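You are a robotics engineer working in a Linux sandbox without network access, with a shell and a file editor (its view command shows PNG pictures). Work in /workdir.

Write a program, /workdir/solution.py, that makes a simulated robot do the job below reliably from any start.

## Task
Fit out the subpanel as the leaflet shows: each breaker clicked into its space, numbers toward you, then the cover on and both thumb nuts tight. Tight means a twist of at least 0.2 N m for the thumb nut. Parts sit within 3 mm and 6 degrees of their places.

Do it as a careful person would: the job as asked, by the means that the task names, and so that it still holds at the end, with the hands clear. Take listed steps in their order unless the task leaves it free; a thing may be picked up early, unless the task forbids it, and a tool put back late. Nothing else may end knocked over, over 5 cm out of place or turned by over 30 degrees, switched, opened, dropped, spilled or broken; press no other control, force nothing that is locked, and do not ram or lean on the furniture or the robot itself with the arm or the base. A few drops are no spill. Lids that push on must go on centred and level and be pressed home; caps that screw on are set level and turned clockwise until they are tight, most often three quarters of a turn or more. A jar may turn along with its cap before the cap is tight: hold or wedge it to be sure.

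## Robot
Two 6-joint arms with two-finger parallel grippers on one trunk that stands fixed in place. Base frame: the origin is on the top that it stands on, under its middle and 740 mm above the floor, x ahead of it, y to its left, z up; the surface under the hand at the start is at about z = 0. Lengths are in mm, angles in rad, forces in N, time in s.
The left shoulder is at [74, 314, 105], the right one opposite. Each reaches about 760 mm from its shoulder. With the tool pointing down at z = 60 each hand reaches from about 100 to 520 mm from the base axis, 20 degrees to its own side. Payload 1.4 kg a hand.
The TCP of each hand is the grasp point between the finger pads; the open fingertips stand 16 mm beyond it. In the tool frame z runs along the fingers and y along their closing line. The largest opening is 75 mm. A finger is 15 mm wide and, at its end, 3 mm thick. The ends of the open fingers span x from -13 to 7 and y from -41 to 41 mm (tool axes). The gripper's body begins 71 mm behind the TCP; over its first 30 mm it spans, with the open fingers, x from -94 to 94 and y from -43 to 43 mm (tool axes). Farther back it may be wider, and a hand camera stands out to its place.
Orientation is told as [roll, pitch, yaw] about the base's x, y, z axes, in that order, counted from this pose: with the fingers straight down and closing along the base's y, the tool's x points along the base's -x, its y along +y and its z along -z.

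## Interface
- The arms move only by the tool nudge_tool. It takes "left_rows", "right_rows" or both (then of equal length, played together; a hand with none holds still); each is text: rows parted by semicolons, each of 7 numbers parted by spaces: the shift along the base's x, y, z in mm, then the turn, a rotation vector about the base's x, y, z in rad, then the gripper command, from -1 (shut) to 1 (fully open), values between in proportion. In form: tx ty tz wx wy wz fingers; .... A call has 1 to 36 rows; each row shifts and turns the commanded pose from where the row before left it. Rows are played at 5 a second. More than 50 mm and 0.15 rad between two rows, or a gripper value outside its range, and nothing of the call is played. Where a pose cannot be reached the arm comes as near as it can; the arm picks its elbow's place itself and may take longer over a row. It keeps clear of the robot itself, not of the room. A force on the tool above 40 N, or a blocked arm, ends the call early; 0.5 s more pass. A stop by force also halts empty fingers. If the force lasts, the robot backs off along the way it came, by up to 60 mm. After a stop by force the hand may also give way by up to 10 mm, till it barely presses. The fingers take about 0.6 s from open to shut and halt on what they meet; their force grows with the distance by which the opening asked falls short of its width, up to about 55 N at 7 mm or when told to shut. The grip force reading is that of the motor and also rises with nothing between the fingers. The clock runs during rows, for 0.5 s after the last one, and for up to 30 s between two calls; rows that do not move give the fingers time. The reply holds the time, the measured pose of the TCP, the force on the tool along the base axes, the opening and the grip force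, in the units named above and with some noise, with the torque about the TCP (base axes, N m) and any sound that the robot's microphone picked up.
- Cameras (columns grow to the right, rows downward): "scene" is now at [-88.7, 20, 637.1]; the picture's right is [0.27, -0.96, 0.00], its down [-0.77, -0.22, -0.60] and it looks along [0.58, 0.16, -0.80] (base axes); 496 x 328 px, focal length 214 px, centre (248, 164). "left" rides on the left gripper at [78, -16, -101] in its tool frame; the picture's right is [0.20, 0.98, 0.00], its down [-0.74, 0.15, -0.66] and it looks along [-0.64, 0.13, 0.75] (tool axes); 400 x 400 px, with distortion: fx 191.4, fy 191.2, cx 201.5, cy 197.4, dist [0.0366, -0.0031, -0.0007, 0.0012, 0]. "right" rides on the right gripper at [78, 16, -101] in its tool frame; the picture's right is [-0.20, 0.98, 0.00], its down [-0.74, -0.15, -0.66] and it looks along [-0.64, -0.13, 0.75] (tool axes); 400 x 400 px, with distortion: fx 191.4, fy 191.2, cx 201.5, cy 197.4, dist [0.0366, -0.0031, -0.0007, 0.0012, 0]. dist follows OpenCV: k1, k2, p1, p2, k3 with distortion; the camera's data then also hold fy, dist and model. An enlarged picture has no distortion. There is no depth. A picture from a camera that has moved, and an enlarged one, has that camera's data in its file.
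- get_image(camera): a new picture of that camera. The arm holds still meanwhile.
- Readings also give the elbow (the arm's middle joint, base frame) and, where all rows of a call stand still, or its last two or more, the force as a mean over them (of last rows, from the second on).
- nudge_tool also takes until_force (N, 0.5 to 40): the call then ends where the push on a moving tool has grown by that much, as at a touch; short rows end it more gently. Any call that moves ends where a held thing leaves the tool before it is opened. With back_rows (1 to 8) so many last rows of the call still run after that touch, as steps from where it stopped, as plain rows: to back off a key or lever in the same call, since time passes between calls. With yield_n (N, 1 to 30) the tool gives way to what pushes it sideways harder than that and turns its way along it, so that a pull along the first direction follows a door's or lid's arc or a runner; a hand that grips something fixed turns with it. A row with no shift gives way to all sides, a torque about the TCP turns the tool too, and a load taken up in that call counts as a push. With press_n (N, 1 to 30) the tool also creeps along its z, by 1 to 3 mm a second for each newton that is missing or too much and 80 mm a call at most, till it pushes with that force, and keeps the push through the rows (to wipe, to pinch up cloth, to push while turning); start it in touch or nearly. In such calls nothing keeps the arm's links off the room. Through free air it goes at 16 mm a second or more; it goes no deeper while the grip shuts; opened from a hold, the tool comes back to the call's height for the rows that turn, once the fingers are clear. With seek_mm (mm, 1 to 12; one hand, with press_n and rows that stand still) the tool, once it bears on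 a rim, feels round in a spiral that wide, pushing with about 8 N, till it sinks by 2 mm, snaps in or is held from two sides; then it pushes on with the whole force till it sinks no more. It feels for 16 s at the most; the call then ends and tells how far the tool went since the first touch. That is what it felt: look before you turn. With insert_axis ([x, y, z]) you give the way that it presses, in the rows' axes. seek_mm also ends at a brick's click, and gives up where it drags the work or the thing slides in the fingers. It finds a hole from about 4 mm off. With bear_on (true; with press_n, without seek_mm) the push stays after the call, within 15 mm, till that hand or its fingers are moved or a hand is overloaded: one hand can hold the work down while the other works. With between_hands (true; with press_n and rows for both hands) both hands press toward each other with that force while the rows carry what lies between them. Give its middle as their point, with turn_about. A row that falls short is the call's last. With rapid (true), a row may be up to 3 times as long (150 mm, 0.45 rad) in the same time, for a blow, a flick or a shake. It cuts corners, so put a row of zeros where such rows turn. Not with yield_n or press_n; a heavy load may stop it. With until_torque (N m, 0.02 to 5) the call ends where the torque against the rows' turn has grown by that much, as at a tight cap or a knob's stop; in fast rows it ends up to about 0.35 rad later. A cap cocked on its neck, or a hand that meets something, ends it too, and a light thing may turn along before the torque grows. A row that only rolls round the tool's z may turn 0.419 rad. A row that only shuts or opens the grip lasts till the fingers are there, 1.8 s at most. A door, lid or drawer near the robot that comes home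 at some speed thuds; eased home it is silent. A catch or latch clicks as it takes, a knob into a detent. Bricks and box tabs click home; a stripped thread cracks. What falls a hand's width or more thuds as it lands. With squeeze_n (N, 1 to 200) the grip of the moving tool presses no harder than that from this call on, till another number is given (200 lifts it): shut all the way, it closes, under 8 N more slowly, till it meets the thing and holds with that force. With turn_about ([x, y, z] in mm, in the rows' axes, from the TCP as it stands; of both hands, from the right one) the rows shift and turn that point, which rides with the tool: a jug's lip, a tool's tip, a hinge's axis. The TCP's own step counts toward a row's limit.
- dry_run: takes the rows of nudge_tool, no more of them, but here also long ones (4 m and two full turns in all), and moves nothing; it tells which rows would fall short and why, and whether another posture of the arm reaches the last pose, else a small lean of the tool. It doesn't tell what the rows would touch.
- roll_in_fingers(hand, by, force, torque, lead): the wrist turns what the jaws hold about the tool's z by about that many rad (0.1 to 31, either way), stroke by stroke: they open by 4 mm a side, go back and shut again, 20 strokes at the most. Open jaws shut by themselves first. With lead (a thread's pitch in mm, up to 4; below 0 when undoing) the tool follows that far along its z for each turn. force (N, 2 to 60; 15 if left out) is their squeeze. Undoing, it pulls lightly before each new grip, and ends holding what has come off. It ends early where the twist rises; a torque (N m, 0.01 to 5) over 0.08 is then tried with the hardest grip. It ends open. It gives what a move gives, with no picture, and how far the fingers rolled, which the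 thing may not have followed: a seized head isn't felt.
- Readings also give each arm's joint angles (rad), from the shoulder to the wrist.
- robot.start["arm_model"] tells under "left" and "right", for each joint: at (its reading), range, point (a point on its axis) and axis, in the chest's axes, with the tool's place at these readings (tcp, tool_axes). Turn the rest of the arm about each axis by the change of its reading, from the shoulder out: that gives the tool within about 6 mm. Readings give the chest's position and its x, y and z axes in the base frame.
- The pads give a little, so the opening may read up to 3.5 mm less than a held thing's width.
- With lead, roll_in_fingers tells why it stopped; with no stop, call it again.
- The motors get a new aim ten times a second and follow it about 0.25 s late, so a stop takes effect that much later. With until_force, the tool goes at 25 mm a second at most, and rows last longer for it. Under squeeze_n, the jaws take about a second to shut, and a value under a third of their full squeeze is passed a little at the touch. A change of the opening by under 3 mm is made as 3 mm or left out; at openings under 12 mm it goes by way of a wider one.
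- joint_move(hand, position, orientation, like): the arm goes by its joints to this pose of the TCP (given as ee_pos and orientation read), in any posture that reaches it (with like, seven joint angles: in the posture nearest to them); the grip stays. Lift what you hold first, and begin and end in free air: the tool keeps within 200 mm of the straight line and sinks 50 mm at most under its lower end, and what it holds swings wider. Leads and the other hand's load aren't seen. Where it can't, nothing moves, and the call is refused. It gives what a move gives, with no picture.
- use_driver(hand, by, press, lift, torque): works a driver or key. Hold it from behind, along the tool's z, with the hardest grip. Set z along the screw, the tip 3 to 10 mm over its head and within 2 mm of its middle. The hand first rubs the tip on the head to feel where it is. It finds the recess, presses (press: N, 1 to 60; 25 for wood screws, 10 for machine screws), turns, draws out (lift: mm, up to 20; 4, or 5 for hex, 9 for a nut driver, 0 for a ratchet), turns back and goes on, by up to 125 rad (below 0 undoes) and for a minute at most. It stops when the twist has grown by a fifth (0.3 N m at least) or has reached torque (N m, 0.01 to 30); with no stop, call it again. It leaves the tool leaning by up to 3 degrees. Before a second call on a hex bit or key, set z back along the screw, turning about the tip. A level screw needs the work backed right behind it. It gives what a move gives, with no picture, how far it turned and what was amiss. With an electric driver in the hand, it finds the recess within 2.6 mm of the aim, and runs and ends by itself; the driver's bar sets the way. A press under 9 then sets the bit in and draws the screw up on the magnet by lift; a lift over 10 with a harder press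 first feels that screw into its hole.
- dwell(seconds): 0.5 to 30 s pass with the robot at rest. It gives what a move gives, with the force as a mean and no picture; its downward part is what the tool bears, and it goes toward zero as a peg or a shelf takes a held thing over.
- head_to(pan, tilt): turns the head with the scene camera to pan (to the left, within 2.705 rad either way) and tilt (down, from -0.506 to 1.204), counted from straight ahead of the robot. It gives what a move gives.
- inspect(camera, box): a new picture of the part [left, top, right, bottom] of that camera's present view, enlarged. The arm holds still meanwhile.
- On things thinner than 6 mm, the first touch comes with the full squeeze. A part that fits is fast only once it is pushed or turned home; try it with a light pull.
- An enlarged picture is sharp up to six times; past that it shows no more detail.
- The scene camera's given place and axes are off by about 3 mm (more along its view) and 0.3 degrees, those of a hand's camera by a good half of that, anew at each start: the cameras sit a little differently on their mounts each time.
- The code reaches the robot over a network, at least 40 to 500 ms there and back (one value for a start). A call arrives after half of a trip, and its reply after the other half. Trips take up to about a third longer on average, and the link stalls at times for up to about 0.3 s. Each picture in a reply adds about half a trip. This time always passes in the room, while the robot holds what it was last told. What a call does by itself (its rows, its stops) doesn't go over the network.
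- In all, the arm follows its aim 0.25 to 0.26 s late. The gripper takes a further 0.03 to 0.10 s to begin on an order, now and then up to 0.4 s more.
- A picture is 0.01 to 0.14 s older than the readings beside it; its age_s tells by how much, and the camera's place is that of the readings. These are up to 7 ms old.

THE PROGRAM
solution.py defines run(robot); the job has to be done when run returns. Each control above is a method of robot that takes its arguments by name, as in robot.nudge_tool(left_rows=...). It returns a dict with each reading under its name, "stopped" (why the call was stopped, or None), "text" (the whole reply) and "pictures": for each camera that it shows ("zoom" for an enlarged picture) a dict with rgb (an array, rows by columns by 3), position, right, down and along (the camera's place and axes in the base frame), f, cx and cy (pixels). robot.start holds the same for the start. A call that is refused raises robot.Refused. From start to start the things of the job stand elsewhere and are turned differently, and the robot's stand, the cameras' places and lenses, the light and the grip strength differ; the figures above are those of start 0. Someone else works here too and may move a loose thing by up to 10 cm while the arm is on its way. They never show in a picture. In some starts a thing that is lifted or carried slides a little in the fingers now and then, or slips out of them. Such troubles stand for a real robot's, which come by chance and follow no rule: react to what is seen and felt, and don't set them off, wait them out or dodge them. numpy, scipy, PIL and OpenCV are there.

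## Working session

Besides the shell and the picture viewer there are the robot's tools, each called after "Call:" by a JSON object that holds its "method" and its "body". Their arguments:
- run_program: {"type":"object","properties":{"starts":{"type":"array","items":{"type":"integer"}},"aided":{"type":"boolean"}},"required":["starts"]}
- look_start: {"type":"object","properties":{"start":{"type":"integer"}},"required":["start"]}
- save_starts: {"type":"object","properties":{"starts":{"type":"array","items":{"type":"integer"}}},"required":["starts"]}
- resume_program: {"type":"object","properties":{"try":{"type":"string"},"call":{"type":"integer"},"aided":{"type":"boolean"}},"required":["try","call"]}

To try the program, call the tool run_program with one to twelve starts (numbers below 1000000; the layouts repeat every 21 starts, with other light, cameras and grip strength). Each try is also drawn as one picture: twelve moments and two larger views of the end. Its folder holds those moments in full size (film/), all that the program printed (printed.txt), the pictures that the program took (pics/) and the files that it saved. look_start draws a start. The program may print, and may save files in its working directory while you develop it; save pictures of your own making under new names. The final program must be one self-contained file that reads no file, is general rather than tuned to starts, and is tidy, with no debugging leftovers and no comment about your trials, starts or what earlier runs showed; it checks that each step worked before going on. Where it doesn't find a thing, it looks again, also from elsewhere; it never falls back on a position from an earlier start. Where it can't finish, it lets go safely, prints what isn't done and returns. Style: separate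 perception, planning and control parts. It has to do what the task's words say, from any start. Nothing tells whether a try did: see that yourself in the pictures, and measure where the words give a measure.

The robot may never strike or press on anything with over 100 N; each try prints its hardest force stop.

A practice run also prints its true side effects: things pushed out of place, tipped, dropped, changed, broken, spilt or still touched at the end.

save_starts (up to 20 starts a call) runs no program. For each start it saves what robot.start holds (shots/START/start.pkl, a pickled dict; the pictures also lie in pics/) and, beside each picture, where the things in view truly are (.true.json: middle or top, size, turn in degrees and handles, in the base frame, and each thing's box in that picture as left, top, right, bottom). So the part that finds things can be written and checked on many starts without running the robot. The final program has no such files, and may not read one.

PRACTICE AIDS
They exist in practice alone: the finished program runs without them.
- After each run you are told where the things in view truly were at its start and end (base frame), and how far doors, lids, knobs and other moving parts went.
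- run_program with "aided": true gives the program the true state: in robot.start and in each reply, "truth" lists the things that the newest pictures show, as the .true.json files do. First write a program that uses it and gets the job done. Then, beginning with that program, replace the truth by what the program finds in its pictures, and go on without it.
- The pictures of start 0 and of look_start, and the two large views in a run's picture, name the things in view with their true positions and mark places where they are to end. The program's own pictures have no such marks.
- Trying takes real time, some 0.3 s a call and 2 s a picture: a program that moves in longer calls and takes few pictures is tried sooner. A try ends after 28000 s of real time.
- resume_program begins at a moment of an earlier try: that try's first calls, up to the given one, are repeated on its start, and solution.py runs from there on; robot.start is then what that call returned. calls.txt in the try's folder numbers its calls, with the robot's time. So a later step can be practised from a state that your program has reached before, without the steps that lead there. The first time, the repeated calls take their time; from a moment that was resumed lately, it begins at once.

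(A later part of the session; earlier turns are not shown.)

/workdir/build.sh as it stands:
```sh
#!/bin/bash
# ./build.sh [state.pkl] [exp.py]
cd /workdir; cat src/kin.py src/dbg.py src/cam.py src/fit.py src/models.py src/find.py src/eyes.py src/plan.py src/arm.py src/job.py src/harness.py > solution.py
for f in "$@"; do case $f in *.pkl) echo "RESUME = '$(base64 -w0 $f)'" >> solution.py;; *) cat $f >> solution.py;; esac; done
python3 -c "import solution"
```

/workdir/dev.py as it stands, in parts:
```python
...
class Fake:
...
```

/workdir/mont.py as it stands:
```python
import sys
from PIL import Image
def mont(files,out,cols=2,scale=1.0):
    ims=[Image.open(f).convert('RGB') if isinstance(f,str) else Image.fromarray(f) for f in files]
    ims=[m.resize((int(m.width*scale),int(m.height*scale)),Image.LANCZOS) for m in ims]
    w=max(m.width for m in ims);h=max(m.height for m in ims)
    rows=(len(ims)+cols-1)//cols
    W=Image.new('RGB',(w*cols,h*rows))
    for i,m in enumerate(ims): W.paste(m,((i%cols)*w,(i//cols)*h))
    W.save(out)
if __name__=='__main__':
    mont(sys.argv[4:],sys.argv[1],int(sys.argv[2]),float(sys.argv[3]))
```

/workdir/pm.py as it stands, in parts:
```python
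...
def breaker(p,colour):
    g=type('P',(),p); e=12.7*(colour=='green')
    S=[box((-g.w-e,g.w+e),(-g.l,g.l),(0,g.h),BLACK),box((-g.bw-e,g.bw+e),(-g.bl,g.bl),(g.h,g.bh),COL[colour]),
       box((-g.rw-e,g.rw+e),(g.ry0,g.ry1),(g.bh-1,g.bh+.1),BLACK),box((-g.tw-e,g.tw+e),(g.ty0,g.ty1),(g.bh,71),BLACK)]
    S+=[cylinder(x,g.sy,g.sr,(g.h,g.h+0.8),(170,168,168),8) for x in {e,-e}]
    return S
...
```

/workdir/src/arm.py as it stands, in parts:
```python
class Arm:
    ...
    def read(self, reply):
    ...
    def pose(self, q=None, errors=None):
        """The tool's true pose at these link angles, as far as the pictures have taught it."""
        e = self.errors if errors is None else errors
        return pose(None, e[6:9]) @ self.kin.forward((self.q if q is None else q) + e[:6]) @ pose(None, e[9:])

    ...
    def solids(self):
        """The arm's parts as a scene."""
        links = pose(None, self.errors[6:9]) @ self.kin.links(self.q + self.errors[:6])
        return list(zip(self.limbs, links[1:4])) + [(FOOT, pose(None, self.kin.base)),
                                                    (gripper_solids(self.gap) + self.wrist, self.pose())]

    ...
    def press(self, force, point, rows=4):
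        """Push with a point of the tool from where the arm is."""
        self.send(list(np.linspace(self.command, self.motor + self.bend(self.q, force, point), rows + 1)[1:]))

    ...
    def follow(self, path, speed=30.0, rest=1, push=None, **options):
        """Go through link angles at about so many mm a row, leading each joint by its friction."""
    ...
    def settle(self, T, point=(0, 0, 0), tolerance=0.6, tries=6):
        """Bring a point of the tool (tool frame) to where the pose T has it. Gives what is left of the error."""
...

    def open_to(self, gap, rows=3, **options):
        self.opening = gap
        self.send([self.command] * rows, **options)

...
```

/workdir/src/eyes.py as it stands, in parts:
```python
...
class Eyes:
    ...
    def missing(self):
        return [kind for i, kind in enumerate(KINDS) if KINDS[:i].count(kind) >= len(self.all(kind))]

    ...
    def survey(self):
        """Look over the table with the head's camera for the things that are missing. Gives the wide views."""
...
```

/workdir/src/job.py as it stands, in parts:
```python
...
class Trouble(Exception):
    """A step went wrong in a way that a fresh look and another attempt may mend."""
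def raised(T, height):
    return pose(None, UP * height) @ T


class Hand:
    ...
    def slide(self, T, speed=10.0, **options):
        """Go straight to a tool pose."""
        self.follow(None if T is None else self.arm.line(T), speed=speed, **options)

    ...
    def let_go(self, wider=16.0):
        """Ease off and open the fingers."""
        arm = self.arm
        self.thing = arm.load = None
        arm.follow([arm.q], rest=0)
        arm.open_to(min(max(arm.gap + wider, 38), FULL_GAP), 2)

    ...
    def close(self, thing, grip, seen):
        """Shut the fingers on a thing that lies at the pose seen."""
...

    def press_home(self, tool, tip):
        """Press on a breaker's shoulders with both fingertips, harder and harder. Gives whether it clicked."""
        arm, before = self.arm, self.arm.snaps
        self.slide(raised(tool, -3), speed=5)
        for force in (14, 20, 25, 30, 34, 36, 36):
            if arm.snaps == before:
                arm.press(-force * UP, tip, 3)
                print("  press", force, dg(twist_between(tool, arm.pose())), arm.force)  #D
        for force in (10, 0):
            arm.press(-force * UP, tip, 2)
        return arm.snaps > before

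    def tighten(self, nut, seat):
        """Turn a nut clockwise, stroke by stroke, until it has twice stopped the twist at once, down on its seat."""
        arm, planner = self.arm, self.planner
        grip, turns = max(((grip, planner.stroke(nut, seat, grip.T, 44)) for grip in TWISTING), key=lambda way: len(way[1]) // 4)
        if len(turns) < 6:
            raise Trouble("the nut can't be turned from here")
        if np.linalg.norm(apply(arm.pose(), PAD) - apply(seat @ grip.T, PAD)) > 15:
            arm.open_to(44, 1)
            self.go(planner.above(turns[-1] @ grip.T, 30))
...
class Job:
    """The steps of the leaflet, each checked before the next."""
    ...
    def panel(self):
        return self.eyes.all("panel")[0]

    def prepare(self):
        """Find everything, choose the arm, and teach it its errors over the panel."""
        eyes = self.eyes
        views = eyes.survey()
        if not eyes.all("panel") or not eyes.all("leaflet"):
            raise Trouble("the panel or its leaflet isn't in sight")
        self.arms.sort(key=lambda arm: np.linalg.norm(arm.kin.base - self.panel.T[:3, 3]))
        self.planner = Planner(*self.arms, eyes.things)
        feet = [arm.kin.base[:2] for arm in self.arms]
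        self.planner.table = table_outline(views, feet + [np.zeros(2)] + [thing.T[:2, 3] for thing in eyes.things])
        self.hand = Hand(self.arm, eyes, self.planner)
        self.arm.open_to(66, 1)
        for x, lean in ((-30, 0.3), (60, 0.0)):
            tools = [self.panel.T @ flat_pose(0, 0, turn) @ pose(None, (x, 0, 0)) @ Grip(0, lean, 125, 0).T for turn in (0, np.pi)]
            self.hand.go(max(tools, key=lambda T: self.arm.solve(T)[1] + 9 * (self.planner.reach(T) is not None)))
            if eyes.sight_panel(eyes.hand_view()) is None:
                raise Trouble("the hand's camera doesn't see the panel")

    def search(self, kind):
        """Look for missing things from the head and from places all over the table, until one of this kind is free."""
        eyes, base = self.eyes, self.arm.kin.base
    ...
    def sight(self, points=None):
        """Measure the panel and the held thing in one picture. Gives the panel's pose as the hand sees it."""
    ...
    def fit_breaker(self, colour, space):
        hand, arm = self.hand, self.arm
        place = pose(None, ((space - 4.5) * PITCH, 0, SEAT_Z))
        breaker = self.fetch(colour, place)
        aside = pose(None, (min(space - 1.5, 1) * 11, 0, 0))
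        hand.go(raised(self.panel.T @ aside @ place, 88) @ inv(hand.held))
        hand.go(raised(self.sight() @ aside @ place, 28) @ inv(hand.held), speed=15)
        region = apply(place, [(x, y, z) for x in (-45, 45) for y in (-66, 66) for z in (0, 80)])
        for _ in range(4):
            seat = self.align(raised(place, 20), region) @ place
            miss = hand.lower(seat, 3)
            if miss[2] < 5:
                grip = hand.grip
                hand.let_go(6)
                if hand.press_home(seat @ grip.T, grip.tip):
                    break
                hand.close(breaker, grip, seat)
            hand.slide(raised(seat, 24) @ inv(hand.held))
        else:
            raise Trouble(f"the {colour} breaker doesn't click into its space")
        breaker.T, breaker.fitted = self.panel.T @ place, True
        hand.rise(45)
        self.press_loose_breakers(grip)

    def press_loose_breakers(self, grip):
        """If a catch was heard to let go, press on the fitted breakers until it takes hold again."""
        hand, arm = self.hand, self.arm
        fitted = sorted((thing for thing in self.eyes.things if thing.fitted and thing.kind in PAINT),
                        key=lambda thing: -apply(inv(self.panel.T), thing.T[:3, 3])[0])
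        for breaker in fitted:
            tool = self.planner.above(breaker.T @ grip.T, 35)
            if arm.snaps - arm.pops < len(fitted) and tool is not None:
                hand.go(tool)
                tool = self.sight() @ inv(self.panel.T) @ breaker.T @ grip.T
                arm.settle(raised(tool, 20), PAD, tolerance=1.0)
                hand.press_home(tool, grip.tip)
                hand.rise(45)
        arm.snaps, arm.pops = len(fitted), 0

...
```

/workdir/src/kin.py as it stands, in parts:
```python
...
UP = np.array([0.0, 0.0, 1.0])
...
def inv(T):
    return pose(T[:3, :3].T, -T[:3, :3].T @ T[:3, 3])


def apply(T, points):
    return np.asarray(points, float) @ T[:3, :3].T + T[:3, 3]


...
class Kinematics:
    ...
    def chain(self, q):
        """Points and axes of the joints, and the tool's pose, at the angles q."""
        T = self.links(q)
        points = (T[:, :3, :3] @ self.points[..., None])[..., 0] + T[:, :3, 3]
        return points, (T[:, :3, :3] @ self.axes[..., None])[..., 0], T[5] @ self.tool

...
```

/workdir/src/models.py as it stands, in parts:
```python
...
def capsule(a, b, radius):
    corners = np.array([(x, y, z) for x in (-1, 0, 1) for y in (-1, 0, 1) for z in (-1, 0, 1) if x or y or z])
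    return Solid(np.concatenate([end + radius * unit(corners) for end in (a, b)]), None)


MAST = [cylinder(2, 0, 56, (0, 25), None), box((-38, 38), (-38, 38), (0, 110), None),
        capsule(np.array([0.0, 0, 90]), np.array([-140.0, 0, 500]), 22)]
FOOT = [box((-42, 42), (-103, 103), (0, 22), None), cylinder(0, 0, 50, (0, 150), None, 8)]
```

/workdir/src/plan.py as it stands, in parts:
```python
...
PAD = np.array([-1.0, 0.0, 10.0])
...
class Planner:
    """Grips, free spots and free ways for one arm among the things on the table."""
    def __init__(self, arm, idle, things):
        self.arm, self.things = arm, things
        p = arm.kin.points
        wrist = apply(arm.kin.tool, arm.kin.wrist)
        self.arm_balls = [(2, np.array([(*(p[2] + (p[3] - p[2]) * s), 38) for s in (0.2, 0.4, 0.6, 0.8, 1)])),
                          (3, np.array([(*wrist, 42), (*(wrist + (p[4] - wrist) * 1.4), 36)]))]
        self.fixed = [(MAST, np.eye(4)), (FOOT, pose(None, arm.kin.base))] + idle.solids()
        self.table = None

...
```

```bash
cd /workdir; grep -E "EXP|tip in|heard|stopped" runs/020_start0/printed.txt | cut -c1-140
```

```text
tip in breaker [ 7.6  0.  47.4] [ 1.   0.  -0.2]
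EXP ---- open 7.5 0
EXP down 0.78 0.66 brk [-0.3  0.7  0.6  0.  -0.5  0.4] tip [ 4.9  1.2 56.8] [ 6.2 -2.9  4.6] 1 0
EXP let go 0.77 0.67 brk [-0.   0.6  0.5  0.7  0.1  0.4] tip [ 3.7  0.8 56.5] [ 4.9 -2.9  1.9] 1 0
EXP press 8 0.77 0.66 brk [-0.   0.1  0.4  0.4  0.1 -0.6] tip [ 7.7 -1.  47.2] [ 0.4 -0.7  6.3] 1 0
EXP press 14 0.76 0.70 brk [ 0.4  0.4 -0.1  0.7  2.3 -0.6] tip [ 9.9 -0.9 46.3] [ 1.1 -0.8 13.5] 1 0
EXP press 20 0.77 0.73 brk [ 0.3  0.8  0.   1.1  3.2 -0.4] tip [10.3 -0.9 46.2] [-2.7  0.9 17.6] 1 0
EXP press 25 0.76 0.72 brk [ 0.3  0.6 -0.3  0.8  2.8 -0.3] tip [10.3 -0.8 46.1] [-2.1  0.1 23.4] 1 0
EXP press 30 0.75 0.74 brk [ 0.3  0.6 -0.2  0.9  2.1 -0.3] tip [ 9.4 -0.9 46. ] [-2.2  1.  27.2] 1 0
EXP press 35 0.75 0.73 brk [ 0.3  0.3 -0.2  0.7  2.1 -0. ] tip [ 9.3 -0.9 45.9] [ 0.8  0.5 33.9] 1 0
   REPLY {'heard': 'snap'}
EXP eased 0.77 0.74 brk [-0.2  0.5 -0.5  0.7  0.1 -0.2] tip [ 7.3 -0.8 46.3] [-2.   1.5  1.4] 2 0
EXP pull 10 [-2.5  1.5 -6.1] 0
   REPLY {'heard': 'pop'}
EXP pull 20 [-1.1  0.  -3.1] 1
EXP ---- open 0 0
EXP down 0.77 0.66 brk [-0.3  0.7  0.5  0.3 -0.2  0.2] tip [ 7.5  1.2 48. ] [ 6.6 -2.3  2.3] 2 1
EXP let go 0.76 0.72 brk [-0.1  0.7  0.5  0.6  0.1  0.2] tip [ 7.8  1.8 48. ] [ 4.7 -1.6  1.3] 2 1
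EXP press 8 0.78 0.63 brk [-0.3  0.6  0.5  0.9 -0.5  0. ] tip [-1.3  0.5 47.3] [ 1.4 -0.7  6.6] 2 1
EXP press 14 0.78 0.63 brk [-0.   0.4  0.3  0.8 -0.1  0. ] tip [-0.9  0.2 46.9] [ 0.8 -1.4 12.8] 2 1
   REPLY {'heard': 'snap'}
EXP press 20 0.77 0.65 brk [-0.2  0.8 -0.2  0.8 -0.4 -0.2] tip [-1.6  0.3 46. ] [ 2.5 -1.3 20.4] 3 1
EXP eased 0.79 0.64 brk [-0.2  0.8 -0.   0.8 -0.5 -0.1] tip [-1.8  0.4 46.4] [ 1.2 -0.5  4.2] 3 1
   REPLY {'heard': 'pop'}
EXP pull 10 [-0.6  1.7 -4.6] 2
EXP ---- open -4 0
EXP down 0.77 0.66 brk [-0.4  0.9  0.4  0.2 -0.3 -0. ] tip [ 6.9  1.2 48.5] [ 6.3 -2.8  1.3] 3 2
EXP let go 0.75 0.70 brk [-0.1  0.7  0.6  0.4  0.   0. ] tip [ 7.4  1.4 48.6] [ 2.6 -2.4  0.2] 3 2
EXP press 8 0.78 0.66 brk [-0.5  0.8  0.4  0.8 -0.7 -0.2] tip [-5.9  1.2 47.3] [ 2.9 -1.5  7.3] 3 2
EXP press 14 0.78 0.65 brk [-0.5  0.7  0.3  0.7 -0.7 -0.1] tip [-5.9  1.1 47.1] [-1.8 -0.9 11.3] 3 2
   REPLY {'heard': 'snap'}
EXP press 20 0.78 0.65 brk [-0.1  1.  -0.1  0.8 -0.5 -0.4] tip [-5.9  1.  46. ] [ 3.8 -2.1 20.9] 4 2
EXP eased 0.78 0.64 brk [-0.3  0.7 -0.3  0.6 -0.4 -0.2] tip [-5.9  1.  46.3] [ 0.1 -0.5  3.6] 4 2
   REPLY {'heard': 'pop'}
EXP pull 10 [-1.   1.3 -4.3] 3
EXP ---- shut None 0
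EXP down 0.77 0.67 brk [-0.4  0.8  0.3  0.2 -0.1 -0.4] tip [ 6.6  1.1 49.9] [ 6.4 -2.8  3.3] 4 3
EXP press 8 0.77 0.66 brk [-0.4  0.9  0.4  0.4  0.  -0.4] tip [ 6.5  1.1 49.7] [0.6 0.5 6.7] 4 3
EXP press 14 0.77 0.65 brk [-0.2  0.8  0.3  0.3 -0.1 -0.4] tip [ 6.5  1.  49.5] [ 2.3 -1.1 16.3] 4 3
   REPLY {'heard': 'snap'}
EXP press 20 0.77 0.70 brk [ 0.1  0.7 -0.4  0.6 -0.1 -0.5] tip [ 6.5  0.5 48.5] [-4.5  2.  17.4] 5 3
EXP eased 0.77 0.73 brk [-0.   0.8 -0.4  0.7  0.1 -0.6] tip [ 6.7  0.4 48.5] [-1.3  0.4  2. ] 5 3
EXP pull 10 [-1.1 -0.1 -9.2] 3
EXP pull 20 [ -2.2   1.5 -19.9] 3
   REPLY {'heard': 'pop'}
EXP pull 28 [-1.4 -0.2 -5.9] 4
EXP ---- open 0 1.2
EXP down 0.70 0.21 brk [ 1.  -1.6  0.1  1.   1.8  0. ] tip [ 9.9 -2.4 65.5] [ 4.3 -2.3  6.5] 5 4
EXP let go 0.70 0.38 brk [-1.8 -1.   1.6  3.6 -3.9  0.2] tip [10.1 -2.5 65.4] [1.  0.1 1.9] 5 4
EXP press 8 0.69 0.37 brk [0.3 0.2 0.  1.5 0.4 3.5] tip [12.   0.1 60.9] [-2.7  1.4  6.9] 5 4
EXP press 14 0.68 0.39 brk [ 0.5  0.4 -0.   1.8 -0.1  3.3] tip [11.6  0.1 60.9] [-2.   0.2 12.4] 5 4
EXP press 20 0.67 0.38 brk [ 0.6  0.3 -0.1  1.6  0.5  3.3] tip [12.4  0.2 60.9] [-0.9 -0.5 18.7] 5 4
EXP press 25 0.67 0.41 brk [ 0.9  0.1 -0.6  1.6  2.2  3. ] tip [14.   0.2 60.7] [-1.5 -1.5 24.1] 5 4
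EXP press 30 0.65 0.09 brk [-0.8 -0.3  0.9  0.4 -1.2 -0.4] tip [49.8 -2.  36.7] [-1.1 -6.4 20.6] 5 4
EXP press 35 0.65 0.08 brk [-0.6 -0.3  0.8  0.3 -1.3 -0.3] tip [49.8 -2.  36.6] [-2.4 -0.2 31.1] 5 4
EXP eased 0.63 0.09 brk [-0.4 -0.3  0.7  0.3 -1.5 -0.2] tip [49.9 -2.  36.5] [0.6 0.7 1.2] 5 4
EXP ---- open 0 -0.8
EXP down 0.79 0.68 brk [-0.3  0.3  0.3  0.6 -0.4 -0.1] tip [ 7.1  0.3 47.8] [ 0.3 -1.1  4.4] 5 4
EXP let go 0.77 0.75 brk [ 0.1  0.3  0.4  0.6  0.4 -0.6] tip [ 7.2  1.2 47.3] [-2.2  0.1  2.6] 5 4
EXP press 8 0.79 0.65 brk [-0.5  0.8  0.9  1.1 -0.4 -0.4] tip [-0.5  0.3 47.3] [ 2.1 -0.6  8.2] 5 4
EXP press 14 0.78 0.65 brk [-0.3  0.4  0.4  0.9  0.  -0.2] tip [ 0.3  0.3 46.9] [-0.4  0.  12.2] 5 4
   REPLY {'heard': 'snap'}
EXP press 20 0.78 0.68 brk [-0.3  0.7 -0.3  0.6 -0.2 -0.2] tip [ 0.   0.6 46. ] [ 1.8 -0.5 19.7] 6 4
EXP eased 0.78 0.64 brk [-0.4  0.8 -0.2  0.7 -0.5 -0.3] tip [-0.4  0.7 46.2] [ 0.2 -0.5  3.1] 6 4
EXP pull 10 [ 2.3 -0.4 -7. ] 4
   REPLY {'heard': 'pop'}
EXP pull 20 [-1.9  0.9 -4.1] 5
EXP ---- open 3 0
EXP down 0.78 0.66 brk [-0.4  0.7  0.3  0.4 -0.1 -0.1] tip [ 7.4  0.9 50. ] [ 6.1 -3.1  1.6] 6 5
EXP let go 0.77 0.68 brk [-0.   0.1  0.6 -0.  -0.   0.3] tip [ 6.9  1.2 50.1] [ 4.6 -2.3  0.6] 6 5
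EXP press 8 0.76 0.63 brk [-0.2  0.7  0.5  0.5 -0.1 -0.4] tip [ 3.6 -0.1 47.3] [ 1.9 -0.9  8.7] 6 5
EXP press 14 0.78 0.67 brk [ 0.4  0.2 -0.1  0.2  1.7 -0.1] tip [ 5.3 -0.3 46.2] [ 1.4 -0.6 14.9] 6 5
EXP press 20 0.77 0.70 brk [ 0.4  0.3 -0.1  0.4  2.2 -0. ] tip [ 5.8 -0.3 46.2] [-1.1  0.8 19.2] 6 5
EXP press 25 0.77 0.68 brk [ 0.4  0.2 -0.1  0.2  2.1  0.1] tip [ 5.8 -0.3 46.1] [-1.7  1.8 24.3] 6 5
   REPLY {'heard': 'snap'}
EXP press 30 0.75 0.70 brk [ 0.   0.7 -0.3  0.6 -0.2 -0.3] tip [ 3.3 -0.4 45.8] [ 1.6 -0.2 29.6] 7 5
EXP eased 0.77 0.67 brk [-0.2  0.5 -0.2  0.5 -0.6  0.1] tip [ 2.8 -0.4 46.2] [-0.9  0.6  3.8] 7 5
EXP pull 10 [-1.8  1.5 -7.7] 5
   REPLY {'heard': 'pop'}
EXP pull 20 [ 0.6  0.3 -6.9] 6
```

```bash
cd /workdir
sed -n 1,50p runs/019_start14/printed.txt | cut -c1-130; grep -n -A14 "white breaker in space 5  t=264" runs/019_start14/printed.txt | cut -c1-130; python3 - <<'EOF'
from dev import *
st=pickle.load(open('shots/0/start.pkl','rb'))
job=Job(Fake(st)); a=job.arms[1]
np.set_printoptions(precision=2)
print(a.kin.limits, a.q)
for q in ([0,-0.5,1.6,1.2,1.57,0],[0,-0.7,1.7,1.2,1.57,0],[0,-0.7,1.9,1.3,1.57,0],[0,-0.9,2.0,1.3,1.57,0],[0,-0.9,1.7,1.3,1.57,0]):
    p,_,T=a.kin.chain(np.array(q)); print(q,'elbow',p[2],'j4',p[3],'tcp',T[:3,3],'z',T[:3,2])
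EOF
```

```text
=== finding the parts  t=0
found panel [ 345. -173.] -97
leaflet [ 660.1 -318.5] -109 1.36 0.94 97
leaflet [ 661.4 -316.3] -102 1.37 0.94 119
leaflet [ 711.1 -262. ] -52 1.37 0.3 117
found leaflet [ 660. -357.] -98
found cover [484. 183.] -80
found red [ 256. -376.] 77
found blue [ 249. -593.] -116
found blue [231. 219.] -88
found yellow [170. 280.] -56
found nut [ 359. -407.] -21
found nut [ 505. -297.] 12
panel 0.88 524 [-17.8   4.6   2.4   1.9   1.7   3.1]
panel 0.88 621 [ 3.4  0.9 -0.6 -0.1 -0.4 -0.3]
=== the green breaker in space 1  t=22
found green [ 255. -449.] -115
move green A0.2 None
look green 0.05 460 False [17.6 -2.1 -0.3  0.1 -0.1  8. ]
found green [ 158. -457.] -111
found white [ 383. -222.] 166
Trouble with the green breaker in space 1: the green is no longer where it was.
=== the green breaker in space 1  t=41
move green A0.2 [ 360. -530.]
look green 0.82 462 True [ 5.4 -3.5  0.8 -0.8 -1.3  0.7]
   turned 0.61
move green A0.2 [ 360. -530.]
grasp green [-0.4  0.6 -1.6] [ 1.2 -2.3  2.2]
lifted 43.6 [-0.1 -0.1 -5.1] lag [ -1.8  -8.3 -27.8  18.8   6.9   2.1]
in hand 0.81 425 [-0.8 -0.3  0.   0.2 -0.2 -0.3]
  off [ 1.3 -0.   1.8]
in hand 0.79 425 [ 0.1 -0.   0.   0.  -0.1 -0.1]
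move green A0.1 None
look green 0.9 516 True [-4.   0.6 -0.9 -0.4 -0.7  0.1]
   turned 0.6
move green A0.2 None
grasp green [ 0.2 -0.3  0.9] [ 3.1 -3.   1.2]
lifted 43.7 [-0.4 -0.2 -4.5] lag [  2.2 -28.6 -21.5  15.2 -10.1  -7.7]
in hand 0.85 417 [ 0.1 -0.   0.4  0.1 -0.1  0.2]
  off [-0.5  0.2 -1.4]
panel 0.9 367 [ 1.2  2.6  0.8  0.2 -0.3  0.1]
in hand 0.85 170 [-0.1  0.1  0.2  0.2  0.2  0.1]
panel 0.88 493 [-0.2 -0.1  1.1 -0.  -0.3  0.2]
in hand 0.82 242 [-0.   0.1 -0.1  0.   0.  -0. ]
panel 0.88 471 [-1.5  0.1  0.7 -0.2  0.2 -0. ]
in hand 0.83 229 [-0.  -0.   0.  -0.  -0.   0.1]
  aligned [ 1.1 -0.8 -0.2 -0.   0.1  0.4]
panel 0.88 474 [-1.1 -0.4 -0.5 -0.1 -0.   0.1]
in hand 0.83 228 [ 0. -0.  0.  0. -0.  0.]
  aligned [ 0.3  0.3  0.5 -0.2  0.4 -0.3]
110:=== the white breaker in space 5  t=264
111-move white B0.2s0.2 [ 444. -390.]
112-look white 0.28 224 False [ -6.9 -15.8   0.2   0.1  -0.2   6.8]
113-Trouble with the white breaker in space 5: the white is no longer where it was.
114-=== the white breaker in space 5  t=272
115-found red [165.  -4.] -94
116-found white [249. 146.] -55
117-move white A0.3 None
118-look white 0.88 350 True [-4.1 -3.   1.2  0.3  0.9 -0.2]
119-   turned 0.71
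120-move white A0.3 None
121-grasp white [ 0.4  0.4 -0.7] [3.3 7.9 2.2]
122-lifted 43.6 [-3.4 -7.1 -3.7] lag [  1.6  36.  -38.6  29.8  -9.8  -8.4]
123-in hand 0.81 323 [-0.4 -0.2  1.8  0.3  0.1 -0. ]
124-  off [-0.1  0.2 -1.4]
[[-2.58  3.02]
 [-1.54  2.06]
 [ 0.03  3.05]
 [-1.54  1.54]
 [ 0.03  3.11]
 [-2.06  2.06]] [0.01 0.07 1.75 1.33 1.56 0.01]
[0, -0.5, 1.6, 1.2, 1.57, 0] elbow [ -46.71 -299.92  336.85] j4 [ 144.4  -299.84  501.45] tcp [ 294.34 -299.8   308.54] z [ 0.75  0.   -0.67]
[0, -0.7, 1.7, 1.2, 1.57, 0] elbow [ -90.22 -299.92  307.08] j4 [  83.49 -299.84  489.93] tcp [ 251.94 -299.8   312.96] z [ 0.81  0.   -0.59]
[0, -0.7, 1.9, 1.3, 1.57, 0] elbow [ -90.22 -299.92  307.08] j4 [ 116.36 -299.84  451.78] tcp [ 224.98 -299.8   232.92] z [ 0.6  0.  -0.8]
[0, -0.9, 2.0, 1.3, 1.57, 0] elbow [-126.96 -299.93  269.26] j4 [  64.15 -299.84  433.85] tcp [ 194.08 -299.8   226.94] z [ 0.68  0.   -0.74]
[0, -0.9, 1.7, 1.3, 1.57, 0] elbow [-126.96 -299.93  269.26] j4 [   6.97 -299.85  482.98] tcp [ 192.24 -299.8   323.7 ] z [ 0.86  0.   -0.5 ]
```

```bash
cd /workdir; for f in runs/014_start0 runs/014_start2 runs/014_start10 runs/019_start0 runs/019_start14; do echo $f; grep -n -B4 "left the tool" $f/printed.txt | cut -c1-110 | grep -v "turned\|^--"; done; ls runs/019_start14/pics | head -30
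```

```text
runs/014_start0
158-look yellow 0.85 403 True [-3.5  0.9 -3.8 -0.6  0.1 -2.8]
160-move yellow A0.1 None
161-grasp yellow [ 0.7  0.1 -0.4  0.1 -0.2  0.1] [0.1 0.6 2.7]
162:   REPLY {'stopped': 'stopped in row 9 (left hand): the held thing left the tool; the commanded pose is no
runs/014_start2
runs/014_start10
434-move yellow A1.0 [360. 534.]
435-grasp yellow [ 0.2 -0.9 -0.3 -0.3 -0.1 -0.2] [8.8 3.6 2.3]
436-lifted 43.4 [-10.1  -4.4  -4.1] lag [ -7.   23.1  -7.2  -0.5  -8.9 -12.1]
437-in hand 0.92 174 [ 3.2  0.3 -0.4 -0.2  0.1 -0. ]
438:   REPLY {'stopped': 'stopped in row 10 (left hand): the held thing left the tool; the commanded pose is n
runs/019_start0
215-  press 30 [ 5.6  2.   8.5 -0.9  1.5  0.2] [ 3.3 -2.  29.6]
216-  press 34 [ 5.7  2.1  9.1 -0.9  1.5  0.2] [ 2.1 -1.5 34.6]
217-  press 36 [ 5.9  2.1  9.3 -1.   1.5  0.1] [ 0.2 -0.8 36.5]
218-  press 36 [ 6.   2.2  9.4 -1.   1.5  0.2] [ 1.  -0.7 36.5]
219:   REPLY {'stopped': 'stopped in row 6 (left hand): the held thing left the tool; the commanded pose is no
223-look red 0.88 382 True [-6.3  2.1 -2.4 -0.1  0.6  0.2]
225-move red A0.4 None
226-grasp red [-0.2 -0.  -1.5] [8.7 0.3 3. ]
227:   REPLY {'stopped': 'stopped in row 7 (left hand): the held thing left the tool; the commanded pose is no
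runs/019_start14
000_left.json
000_left.png
000_right.json
000_right.png
000_scene.json
000_scene.png
002_scene.json
002_scene.png
003_zoom.json
003_zoom.png
004_zoom.json
004_zoom.png
005_zoom.json
005_zoom.png
006_zoom.json
006_zoom.png
008_scene.json
008_scene.png
009_zoom.json
009_zoom.png
010_zoom.json
010_zoom.png
011_zoom.json
011_zoom.png
012_zoom.json
012_zoom.png
016_right.json
016_right.png
019_right.json
019_right.png
```

```bash
cd /workdir; python3 - <<'EOF'
s=open('src/job.py').read()
a=s.index('    def press_home'); b=s.index('    def tighten')
s=s[:a]+'''    def press_home(self, seat, grip, aside):
        """Press a breaker down by its shoulders, so far aside of its middle, harder and harder and rocking it
        in the end, for it takes only when it stands straight. Gives whether it clicked."""
        arm, before = self.arm, self.arm.snaps
        tip = np.array([np.clip(-1 - 60 * grip.T[2, 0], -7, 5), 0, 17.5])
        tool = seat @ pose(None, (aside - apply(grip.T, tip)[0], 0, 0)) @ grip.T
        self.slide(raised(tool, 3), speed=5)
        arm.settle(raised(tool, 3), tip, tolerance=1.2, tries=2)
        self.slide(raised(tool, -3), speed=5)
        for down, across in ((15, -0.5), (21, -0.5), (27, -0.5), (29, -3), (29, 3), (33, 0), (33, -5), (33, 5)):
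            if arm.snaps == before:
                arm.press(seat[:3, :3] @ [across, 0, -down], tip, 3)
                print("  press", down, across, apply(inv(seat) @ arm.pose(), tip), arm.force)  #D
        for down in (10, 0):
            arm.press(-down * UP, tip, 2)
        return arm.snaps > before

'''+s[b:]
s=s.replace('''                hand.let_go(6)
                if hand.press_home(seat @ grip.T, grip.tip):
                    break
                hand.close(breaker, grip, seat)
''','''                hand.let_go(7)
                if hand.press_home(seat, grip, 0 if colour == "green" else -4):
                    break
                hand.slide(raised(seat @ grip.T, 2), speed=5)
                arm.settle(raised(seat @ grip.T, 1), PAD, tolerance=1.0)
                hand.close(breaker, grip, seat)
''')
s=s.replace('''                tool = self.sight() @ inv(self.panel.T) @ breaker.T @ grip.T
                arm.settle(raised(tool, 20), PAD, tolerance=1.0)
                hand.press_home(tool, grip.tip)
''','''                seat = self.sight() @ inv(self.panel.T) @ breaker.T
                arm.settle(raised(seat @ grip.T, 20), PAD, tolerance=1.0)
                hand.press_home(seat, grip, 0)
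''')
s=s.replace('''        self.planner = Planner(*self.arms, eyes.things)
        feet''','''        self.arms[1].park()
        self.planner = Planner(*self.arms, eyes.things)
        feet''')
s=s.replace('''                raise Trouble("the hand's camera doesn't see the panel")
''','''                raise Trouble("the hand's camera doesn't see the panel")
        if eyes.missing():
            eyes.survey()
''')
open('src/job.py','w').write(s)
s=open('src/arm.py').read()
s=s.replace('''    def open_to(self''','''    def park(self):
        """Draw the hand up and back over the arm's own foot."""
        self.follow([np.array([self.q[0], -1.0, 1.7, 1.3, np.pi / 2, 0.0])], speed=40)

    def open_to(self''')
open('src/arm.py','w').write(s)
s=open('src/plan.py').read()
s=s.replace('''        self.fixed = [(MAST, np.eye(4)), (FOOT, pose(None, arm.kin.base))] + idle.solids()
''','''        ends = [*idle.kin.chain(idle.q)[0][1:4], *apply(idle.pose(), [idle.kin.wrist, (-20, 0, -50)])]
        berth = [capsule(a, b, radius) for a, b, radius in zip(ends, ends[1:], (55, 70, 80, 125))]
        self.fixed = [(MAST + berth, np.eye(4))] + [(FOOT, pose(None, each.kin.base)) for each in (arm, idle)]
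''')
open('src/plan.py','w').write(s)
EOF
./build.sh; cat t5.py
```

```text
from dev import *
import time
names={'kitchen subpanel':'panel','panel cover':'cover','thumb nut':'nut','subpanel leaflet':'leaflet'}
class Th:
    def __init__(s,k,T): s.kind,s.T,s.fitted=k,T,False
class R: pass
ORDER=[("green",1.5),("red",3),("blue",4),("white",5),("red",6),("yellow",7),("blue",8)]
def setup(s):
    r=R(); r.start=pickle.load(open(f'shots/{s}/start.pkl','rb'))
    th=[Th(names.get(k,k.split()[0]),T) for k,v in truth(s).items() for T in v]; P=th[0].T
    arms=sorted([Arm(r,x) for x in('left','right')],key=lambda a:np.linalg.norm(a.kin.base-P[:3,3]))
    arm=arms[0]; pl=Planner(arm,arms[1],th)
    v=View(r.start['pictures']['scene']); v.shades=shades(v.blurred(.7))
    pl.table=table_outline([v],[t.T[:2,3] for t in th]+[(60,300),(60,-300),(0,0)])
    return arm,pl,th,P
def desc(g):
    z=g.T[:3,2]; y=g.held[:3,1]; sk=np.linalg.norm(rotvec(g.T[:3,:3]@g.held[:3,:3].T))
    return ('A' if abs(y[1])>.7 else 'B')+f'{np.arccos(-z[2]):.1f}'+(f's{sk:.1f}' if sk>.01 else '')
if __name__=='__main__':
  for s in [int(a) for a in sys.argv[1:]] or [s for s in range(20) if s!=16]:
    t0=time.time(); arm,pl,th,P=setup(s)
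    jobs=[(k,pose(None,((n-4.5)*PITCH,0,SEAT_Z))) for k,n in ORDER]+[('cover',pose(None,(0,0,RIM_Z)))]+[('nut',pose(None,(x,y,77))) for x,y in STUDS]
    out=[]
    for k,L in jobs:
        t=min((t for t in th if t.kind==k and not t.fitted),key=lambda t:np.linalg.norm(arm.kin.base-t.T[:3,3])); G=P@L; o=k[:3]
        for i in range(6):
            m=pl.next_move(t,G)
            if m is None and k=='cover':
                d=pl.drag_for(t)
                if d:
                    T,sh=d; pt=apply(inv(t.T)@T,[0,0,17])[:2]; L_=np.linalg.norm(sh); t.T=dragged(t.T,pt,sh[:2]/L_,L_*.93,.9)[-1]; o+=f' drag{L_:.0f}/{np.arccos(-T[2,2]):.1f}'; continue
            if m is None: o+=' ???'; break
            o+=' '+('' if m[0] is t else m[0].kind[:3]+':')+desc(m[1])
            if m[2] is None: break
            m[0].T=m[2]
        out.append(o); t.T=G; t.fitted=True
    print(s,f'{time.time()-t0:.0f}s','|'.join(out),flush=True)
```

```bash
cd /workdir; python3 - <<'EOF'
s=open('t5.py').read()
s=s.replace("arm=arms[0]; pl=","arms[1].q=np.array([arms[1].q[0],-1.0,1.7,1.3,np.pi/2,0]); arm=arms[0]; pl=")
open('t5.py','w').write(s)
EOF
(timeout 500 python3 t5.py 0 1 2 3 4 5 6 7 8 9 > /tmp/a.txt 2>&1 & timeout 500 python3 t5.py 10 11 12 13 14 15 17 18 19 > /tmp/b.txt 2>&1; wait); cat /tmp/a.txt /tmp/b.txt
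```

```text
0 2s gre A0.2|red A0.2|blu A0.7 A0.1|whi A0.2|red A0.3|yel B1.0 A0.2|blu A0.5 A0.2|cov drag210/0.8 A0.6 A0.2|nut A0.2|nut A0.2
1 2s gre A0.2|red A0.1|blu B0.3 A0.2|whi B0.6 A0.2|red A0.2|yel A1.0 A0.2|blu B0.6 A0.2|cov drag210/0.8 A0.7 A0.2|nut A0.2|nut A0.2
2 3s gre A0.2 A0.2|red A0.0|blu A0.2|whi A0.4|red A0.2|yel B1.0 A0.2|blu B1.1s0.5 A0.2|cov drag210/0.7 A0.6 A0.3|nut A0.2|nut A0.2
3 2s gre A0.1|red A0.2|blu B0.7 A0.2|whi A0.3|red A0.2|yel A1.1 A0.2|blu A0.4|cov drag210/0.8 A0.6 A0.2|nut A0.2|nut B0.4
4 3s gre A0.2|red A0.2|blu A0.3 A0.2|whi A0.3|red B0.9 A0.2|yel ???|blu B0.9 A0.2|cov drag130/0.8 drag210/0.8 drag210/0.3 A0.3|nut A0.2|nut A0.2
5 2s gre A0.2|red A0.2|blu A0.2 A0.2|whi A0.4|red A0.2|yel B0.8 A0.2|blu A0.4|cov drag210/0.7 A0.5 A0.2|nut A0.2|nut B0.4
6 2s gre A0.3 A0.2|red A0.1|blu A0.1|whi A0.2|red A0.4|yel B1.1s0.5 A0.2|blu A0.7 A0.2|cov drag210/0.8 A0.7 A0.2|nut A0.2|nut A0.2
7 2s gre A0.2 A0.2|red A0.2|blu A0.2|whi A0.3|red A0.3|yel A0.9 A0.2|blu A0.9 A0.2|cov drag210/0.7 A0.7 A0.2|nut B0.2|nut A0.2
8 3s gre A0.2|red A0.2|blu A0.2|whi A0.5 A0.2|red A0.2|yel A0.9 A0.2|blu A0.9 A0.2|cov drag210/0.7 drag210/0.2 A0.3|nut B0.2|nut A0.2
9 3s gre A0.2 A0.2|red A0.2|blu A0.2 A0.0|whi B0.4 A0.2|red A0.3|yel A1.0 A0.2|blu A0.8 A0.2|cov drag210/0.9 A0.6 A0.2|nut A0.2|nut A0.2
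10 3s gre A0.2 A0.0|red A0.2|blu B0.0 A0.1|whi A0.2|red A0.2|yel B0.9 A0.2|blu A0.7 A0.2|cov drag210/0.4 A0.4|nut B0.2|nut A0.2
11 2s gre A0.2|red A0.2|blu A0.0|whi A0.6 A0.2|red A0.2|yel A0.8 A0.2|blu A0.9 A0.2|cov drag210/0.9 A0.7 A0.2|nut A0.2|nut A0.2
12 3s gre A0.0 A0.2|red A0.2|blu A0.2|whi A0.3|red A0.2|yel A1.0 A0.2|blu A0.6 A0.2|cov drag210/0.8 A0.4|nut A0.1|nut A0.2
13 2s gre A0.2|red A0.2 A0.2|blu A0.4 A0.1|whi A0.2|red A0.3|yel A0.4|blu A0.7 A0.2|cov drag210/0.8 A0.5 A0.2|nut A0.2|nut A0.2
14 2s gre A0.2|red A0.2|blu A0.1|whi A0.3|red A0.2|yel A0.8 A0.2|blu A0.5 A0.2|cov drag210/0.4 A0.4|nut A0.2|nut A0.2
15 3s gre A0.2|red A0.2|blu A0.2|whi A0.2|red A0.3|yel A0.8 A0.2|blu A0.8 A0.2|cov drag210/0.7 A0.6 A0.2|nut A0.2|nut A0.2
17 1s gre A0.3|red A0.2|blu A0.2|whi A0.2|red A0.2|yel A0.2|blu B1.1 A0.2|cov A0.1|nut B0.2|nut A0.3
18 7s gre A0.3 A0.1|red A0.2|blu A0.7 A0.2|whi A0.5 A0.2|red A0.2|yel B1.0 A0.2|blu A0.5 A0.2|cov drag70/0.5 drag30/0.7 drag30/0.5 drag30/0.7 drag30/0.7 drag30/0.7|nut A0.2|nut A0.2
19 3s gre A0.2|red A0.2|blu A0.2|whi A0.2|red B0.5 A0.2|yel blu:A0.9 A1.0s0.2 A0.2|blu A0.2|cov drag210/0.9 drag210/0.3 A0.6 A0.2|nut A0.2|nut A0.2
```

Call:
{"method": "run_program", "body": {"starts": [2,14]}}

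```text
start 2: the program ran to its end; ended at 1924 s after 982 calls; force stops 0; side effects: none; picture: runs/021_start2/film.png
truly, at the start (base frame, mm): kitchen subpanel middle [396.0, 241.0, 45.0], turned -125.0 degrees; panel cover middle [741.0, 375.0, 11.0], turned -133.0 degrees; green double breaker middle [56.0, 95.0, 36.0], turned -107.0 degrees; red breaker middle [518.0, 424.0, 36.0], turned -150.0 degrees; blue breaker middle [137.0, -6.0, 36.0], turned -145.0 degrees; white breaker middle [537.0, 530.0, 36.0], turned -158.0 degrees; red breaker middle [151.0, 150.0, 36.0], turned -103.0 degrees; yellow breaker middle [612.0, 630.0, 36.0], turned -102.0 degrees; blue breaker middle [680.0, 541.0, 36.0], turned -141.0 degrees; thumb nut middle [373.0, -25.0, 8.0], turned -117.0 degrees; thumb nut middle [243.0, 83.0, 8.0], turned -131.0 degrees; subpanel leaflet middle [573.0, -45.0, 133.0], turned -142.0 degrees
truly, at the end (base frame, mm): kitchen subpanel middle [396.0, 241.0, 45.0], turned -125.0 degrees; panel cover middle [395.0, 241.0, 84.0], turned -125.0 degrees; green double breaker middle [440.0, 303.0, 62.0], turned -126.0 degrees; red breaker middle [374.0, 210.0, 62.0], turned -125.0 degrees; blue breaker middle [403.0, 251.0, 62.0], turned -124.0 degrees; white breaker middle [389.0, 230.0, 62.0], turned -124.0 degrees; red breaker middle [418.0, 272.0, 62.0], turned -126.0 degrees; yellow breaker middle [359.0, 189.0, 62.0], turned -125.0 degrees; blue breaker middle [345.0, 168.0, 62.0], turned -125.0 degrees; thumb nut middle [404.0, 131.0, 85.0], turned -25.0 degrees; subpanel leaflet middle [573.0, -45.0, 133.0], turned -142.0 degrees
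easured one'}
  stroke 0 0.8 0 0.0 [-14.7  10.6  14.3]
   REPLY {'stopped': 'stopped in row 7 (left hand): the torque grew by the amount asked; the commanded pose is now the measured one'}
  stroke 1 1.2 1 23.9 [-4.8  1.7 12.5]
nut 0.82 226 [ 1.9 -0.9 -6.3 -0.2 -0.  -0. ]
   REPLY {'stopped': 'stopped in row 1 (left hand): the torque grew by the amount asked; the commanded pose is now the measured one'}
  stroke 2 4.7 0 23.9 [ 3.1 -0.1 11.7]
   REPLY {'stopped': 'stopped in row 26 (left hand): the held thing left the tool; the commanded pose is now the measured one'}
  stroke 3 7.0 0 0.0 [ 8.4 18.1 16.1]
nut 0.83 221 [-1.8 -1.7 -5.5 -0.3  0.  -0. ]
   REPLY {'stopped': 'stopped in row 11 (left hand): the held thing left the tool; the commanded pose is now the measured one'}
  stroke 4 7.9 0 0.0 [-15.4   7.9  17.4]
   REPLY {'stopped': 'stopped in row 6 (left hand): the torque grew by the amount asked; the commanded pose is now the measured one'}
  stroke 5 8.3 1 23.6 [-1.8  0.9 12.4]
nut 0.81 229 [ 0.8 -0.9 -5.1 -0.1 -0.  -0. ]
  stroke 6 11.7 0 23.6 [ 1.6 -0.9 13. ]
   REPLY {'stopped': 'stopped in row 17 (left hand): the held thing left the tool; the commanded pose is now the measured one'}
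  stroke 7 13.1 0 0.0 [-6.2 17.  17.4]
nut 0.81 227 [ 0.3 -1.2 -4.6 -0.3  0.1  0. ]
  stroke 8 16.5 0 23.9 [ 0.8 -1.1 14.6]
   REPLY {'stopped': 'stopped in row 16 (left hand): the held thing left the tool; the commanded pose is now the measured one'}
  stroke 9 17.9 0 0.0 [-7.  17.  18.6]
   REPLY {'stopped': 'stopped in row 22 (left hand): the held thing left the tool; the commanded pose is now the measured one'}
  stroke 10 19.9 0 0.0 [ 0.3 18.2 20.6]
   REPLY {'stopped': 'stopped in row 14 (left hand): the held thing left the tool; the commanded pose is now the measured one'}
  stroke 11 21.0 0 0.0 [-13.5  11.   17.1]
nut 0.83 234 [ 0.9 -1.3 -3.6 -0.3  0.   0. ]
  stroke 12 24.4 0 24.3 [ 1.  -1.  13.8]
   REPLY {'stopped': 'stopped in row 11 (left hand): the held thing left the tool; the commanded pose is now the measured one'}
  stroke 13 25.4 0 0.0 [-13.3  10.9  17.7]
   REPLY {'stopped': 'stopped in row 4 (left hand): the torque grew by the amount asked; the commanded pose is now the measured one'}
  stroke 14 25.4 1 24.7 [ 1.4  0.3 14.1]
nut 0.82 235 [ 0.4 -0.8 -2.2 -0.2  0.  -0. ]
   REPLY {'stopped': 'stopped in row 4 (left hand): the torque grew by the amount asked; the commanded pose is now the measured one'}
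  stroke 15 25.5 2 24.7 [-0.2  0.  14.7]
Done.

start 14: the program ran to its end; ended at 578 s after 443 calls; force stops 0; side effects: none; picture: runs/021_start14/film.png
truly, at the start (base frame, mm): kitchen subpanel middle [345.0, -168.0, 45.0], turned -97.0 degrees; panel cover middle [482.0, 184.0, 11.0], turned -80.0 degrees; green double breaker middle [253.0, -450.0, 36.0], turned -115.0 degrees; red breaker middle [163.0, -3.0, 36.0], turned -95.0 degrees; blue breaker middle [249.0, -590.0, 36.0], turned -115.0 degrees; white breaker middle [247.0, 148.0, 36.0], turned -55.0 degrees; red breaker middle [255.0, -376.0, 36.0], turned -102.0 degrees; yellow breaker middle [170.0, 287.0, 36.0], turned -56.0 degrees; blue breaker middle [232.0, 225.0, 36.0], turned -88.0 degrees; thumb nut middle [503.0, -296.0, 8.0], turned -112.0 degrees; thumb nut middle [358.0, -408.0, 8.0], turned -79.0 degrees; subpanel leaflet middle [658.0, -355.0, 133.0], turned -98.0 degrees
truly, at the end (base frame, mm): kitchen subpanel middle [345.0, -168.0, 45.0], turned -97.0 degrees; panel cover middle [482.0, 184.0, 11.0], turned -80.0 degrees; green double breaker middle [355.0, -93.0, 62.0], turned -97.0 degrees; red breaker middle [340.0, -206.0, 63.0], turned -97.0 degrees; blue breaker middle [347.0, -156.0, 62.0], turned -97.0 degrees; white breaker middle [344.0, -181.0, 62.0], turned -97.0 degrees; red breaker middle [350.0, -130.0, 62.0], turned -97.0 degrees; yellow breaker middle [170.0, 287.0, 36.0], turned -56.0 degrees; blue breaker middle [232.0, 225.0, 36.0], turned -88.0 degrees; thumb nut middle [503.0, -296.0, 8.0], turned -112.0 degrees; thumb nut middle [358.0, -408.0, 8.0], turned -79.0 degrees; subpanel leaflet middle [658.0, -355.0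, 133.0], turned -98.0 degrees
.  -4.] -95
move red A0.2 None
look red 0.92 383 True [-1.2 -0.7  1.9 -0.3  0.8 -0.5]
   turned 0.69
move red A0.2 None
grasp red [-0.3  0.3 -0.2] [0.  0.1 2.4]
lifted 43.4 [-0.5 -0.8 -3.2] lag [ -1.2 -27.7 -11.5   7.8   9.2  -7.1]
in hand 0.79 342 [-0.  -0.1  0.3  0.1 -0.2  0.4]
  off [0.3 0.2 0.1]
panel 0.86 402 [ 0.9  0.5 -0.7  0.1 -0.  -0.1]
in hand 0.8 123 [-0.5  0.1 -2.5  0.3  1.2 -0.1]
panel 0.84 741 [ 0.7  0.3 -0.6 -0.1 -0.1 -0.1]
in hand 0.8 204 [-0.3 -0.  -0.6 -0.1 -0.1  0. ]
panel 0.81 679 [ 0.2  0.2 -0.5  0.1 -0.1  0. ]
in hand 0.79 181 [-0.2  0.2  0.1  0.2  0.2 -0. ]
  aligned [-0.  -0.1 -0.1 -0.1  0.2  0.1]
   REPLY {'heard': 'snap'}
  down [-0.6  0.6 -0.8  0.2  0.2 -0.1] [-0.1 -0.1  3.5]
  press 15 -0.5 [-4.8 -1.  43.8] [ 1.1 -1.1 11.5]
  press 21 -0.5 [-4.9 -1.3 43. ] [ 0.8 -1.6 18.3]
  press 27 -0.5 [-4.3 -3.1 39.3] [ 0.4 -1.  24.4]
  press 29 -3 [-4.7 -3.2 37.9] [-1.5 -4.1 26.3]
  press 29 3 [-3.9 -3.9 37.6] [-0.2  1.4 26.6]
  press 33 0 [-4.2 -3.5 37.3] [-2.  -0.9 30.1]
  press 33 -5 [-5.5 -2.9 37.5] [-1.5 -5.7 30.8]
  press 33 5 [-2.5 -4.9 36.9] [ 0.6  3.2 32.6]
   REPLY {'stopped': 'stopped in row 6 (right hand): the held thing left the tool; the commanded pose is now the measured one', 'heard': 'pop'}
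Trouble with the red breaker in space 6: it slipped out of the fingers.
=== the red breaker in space 6  t=387
found red [ 356. -198.] -60
move red A0.1 None
look red 0.41 8 False [ 8.8  0.4  0.2  0.  -0.  -5.4]
Trouble with the red breaker in space 6: the red is no longer where it was.
=== the red breaker in space 6  t=422
found red [ 356. -198.] -59
move red A0.1 None
look red 0.28 9 False [ 7.  -0.3  0.2 -0.  -0.   1. ]
Trouble with the red breaker in space 6: the red is no longer where it was.
=== the red breaker in space 6  t=476
found red [ 361. -218.] -98
move red B0.2s0.5 [ 388. -502.]
look red 0.2 181 False [-11.   -3.6   1.9   0.2   0.    1.5]
Trouble with the red breaker in space 6: the red is no longer where it was.
=== the red breaker in space 6  t=510
found red [ 357. -200.] -62
move red A0.2 None
look red 0.31 14 False [ -9.6  -4.1  -0.1   0.1  -0.  -10.1]
Trouble with the red breaker in space 6: the red is no longer where it was.
=== the red breaker in space 6  t=544
found red [ 361. -218.] -98
move red B0.2s0.5 [ 388. -502.]
look red 0.22 191 False [-10.3 -20.8   1.9   0.   -0.1   0.9]
Trouble with the red breaker in space 6: the red is no longer where it was.
Not done: the red breaker in space 6, and the steps after it.
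```

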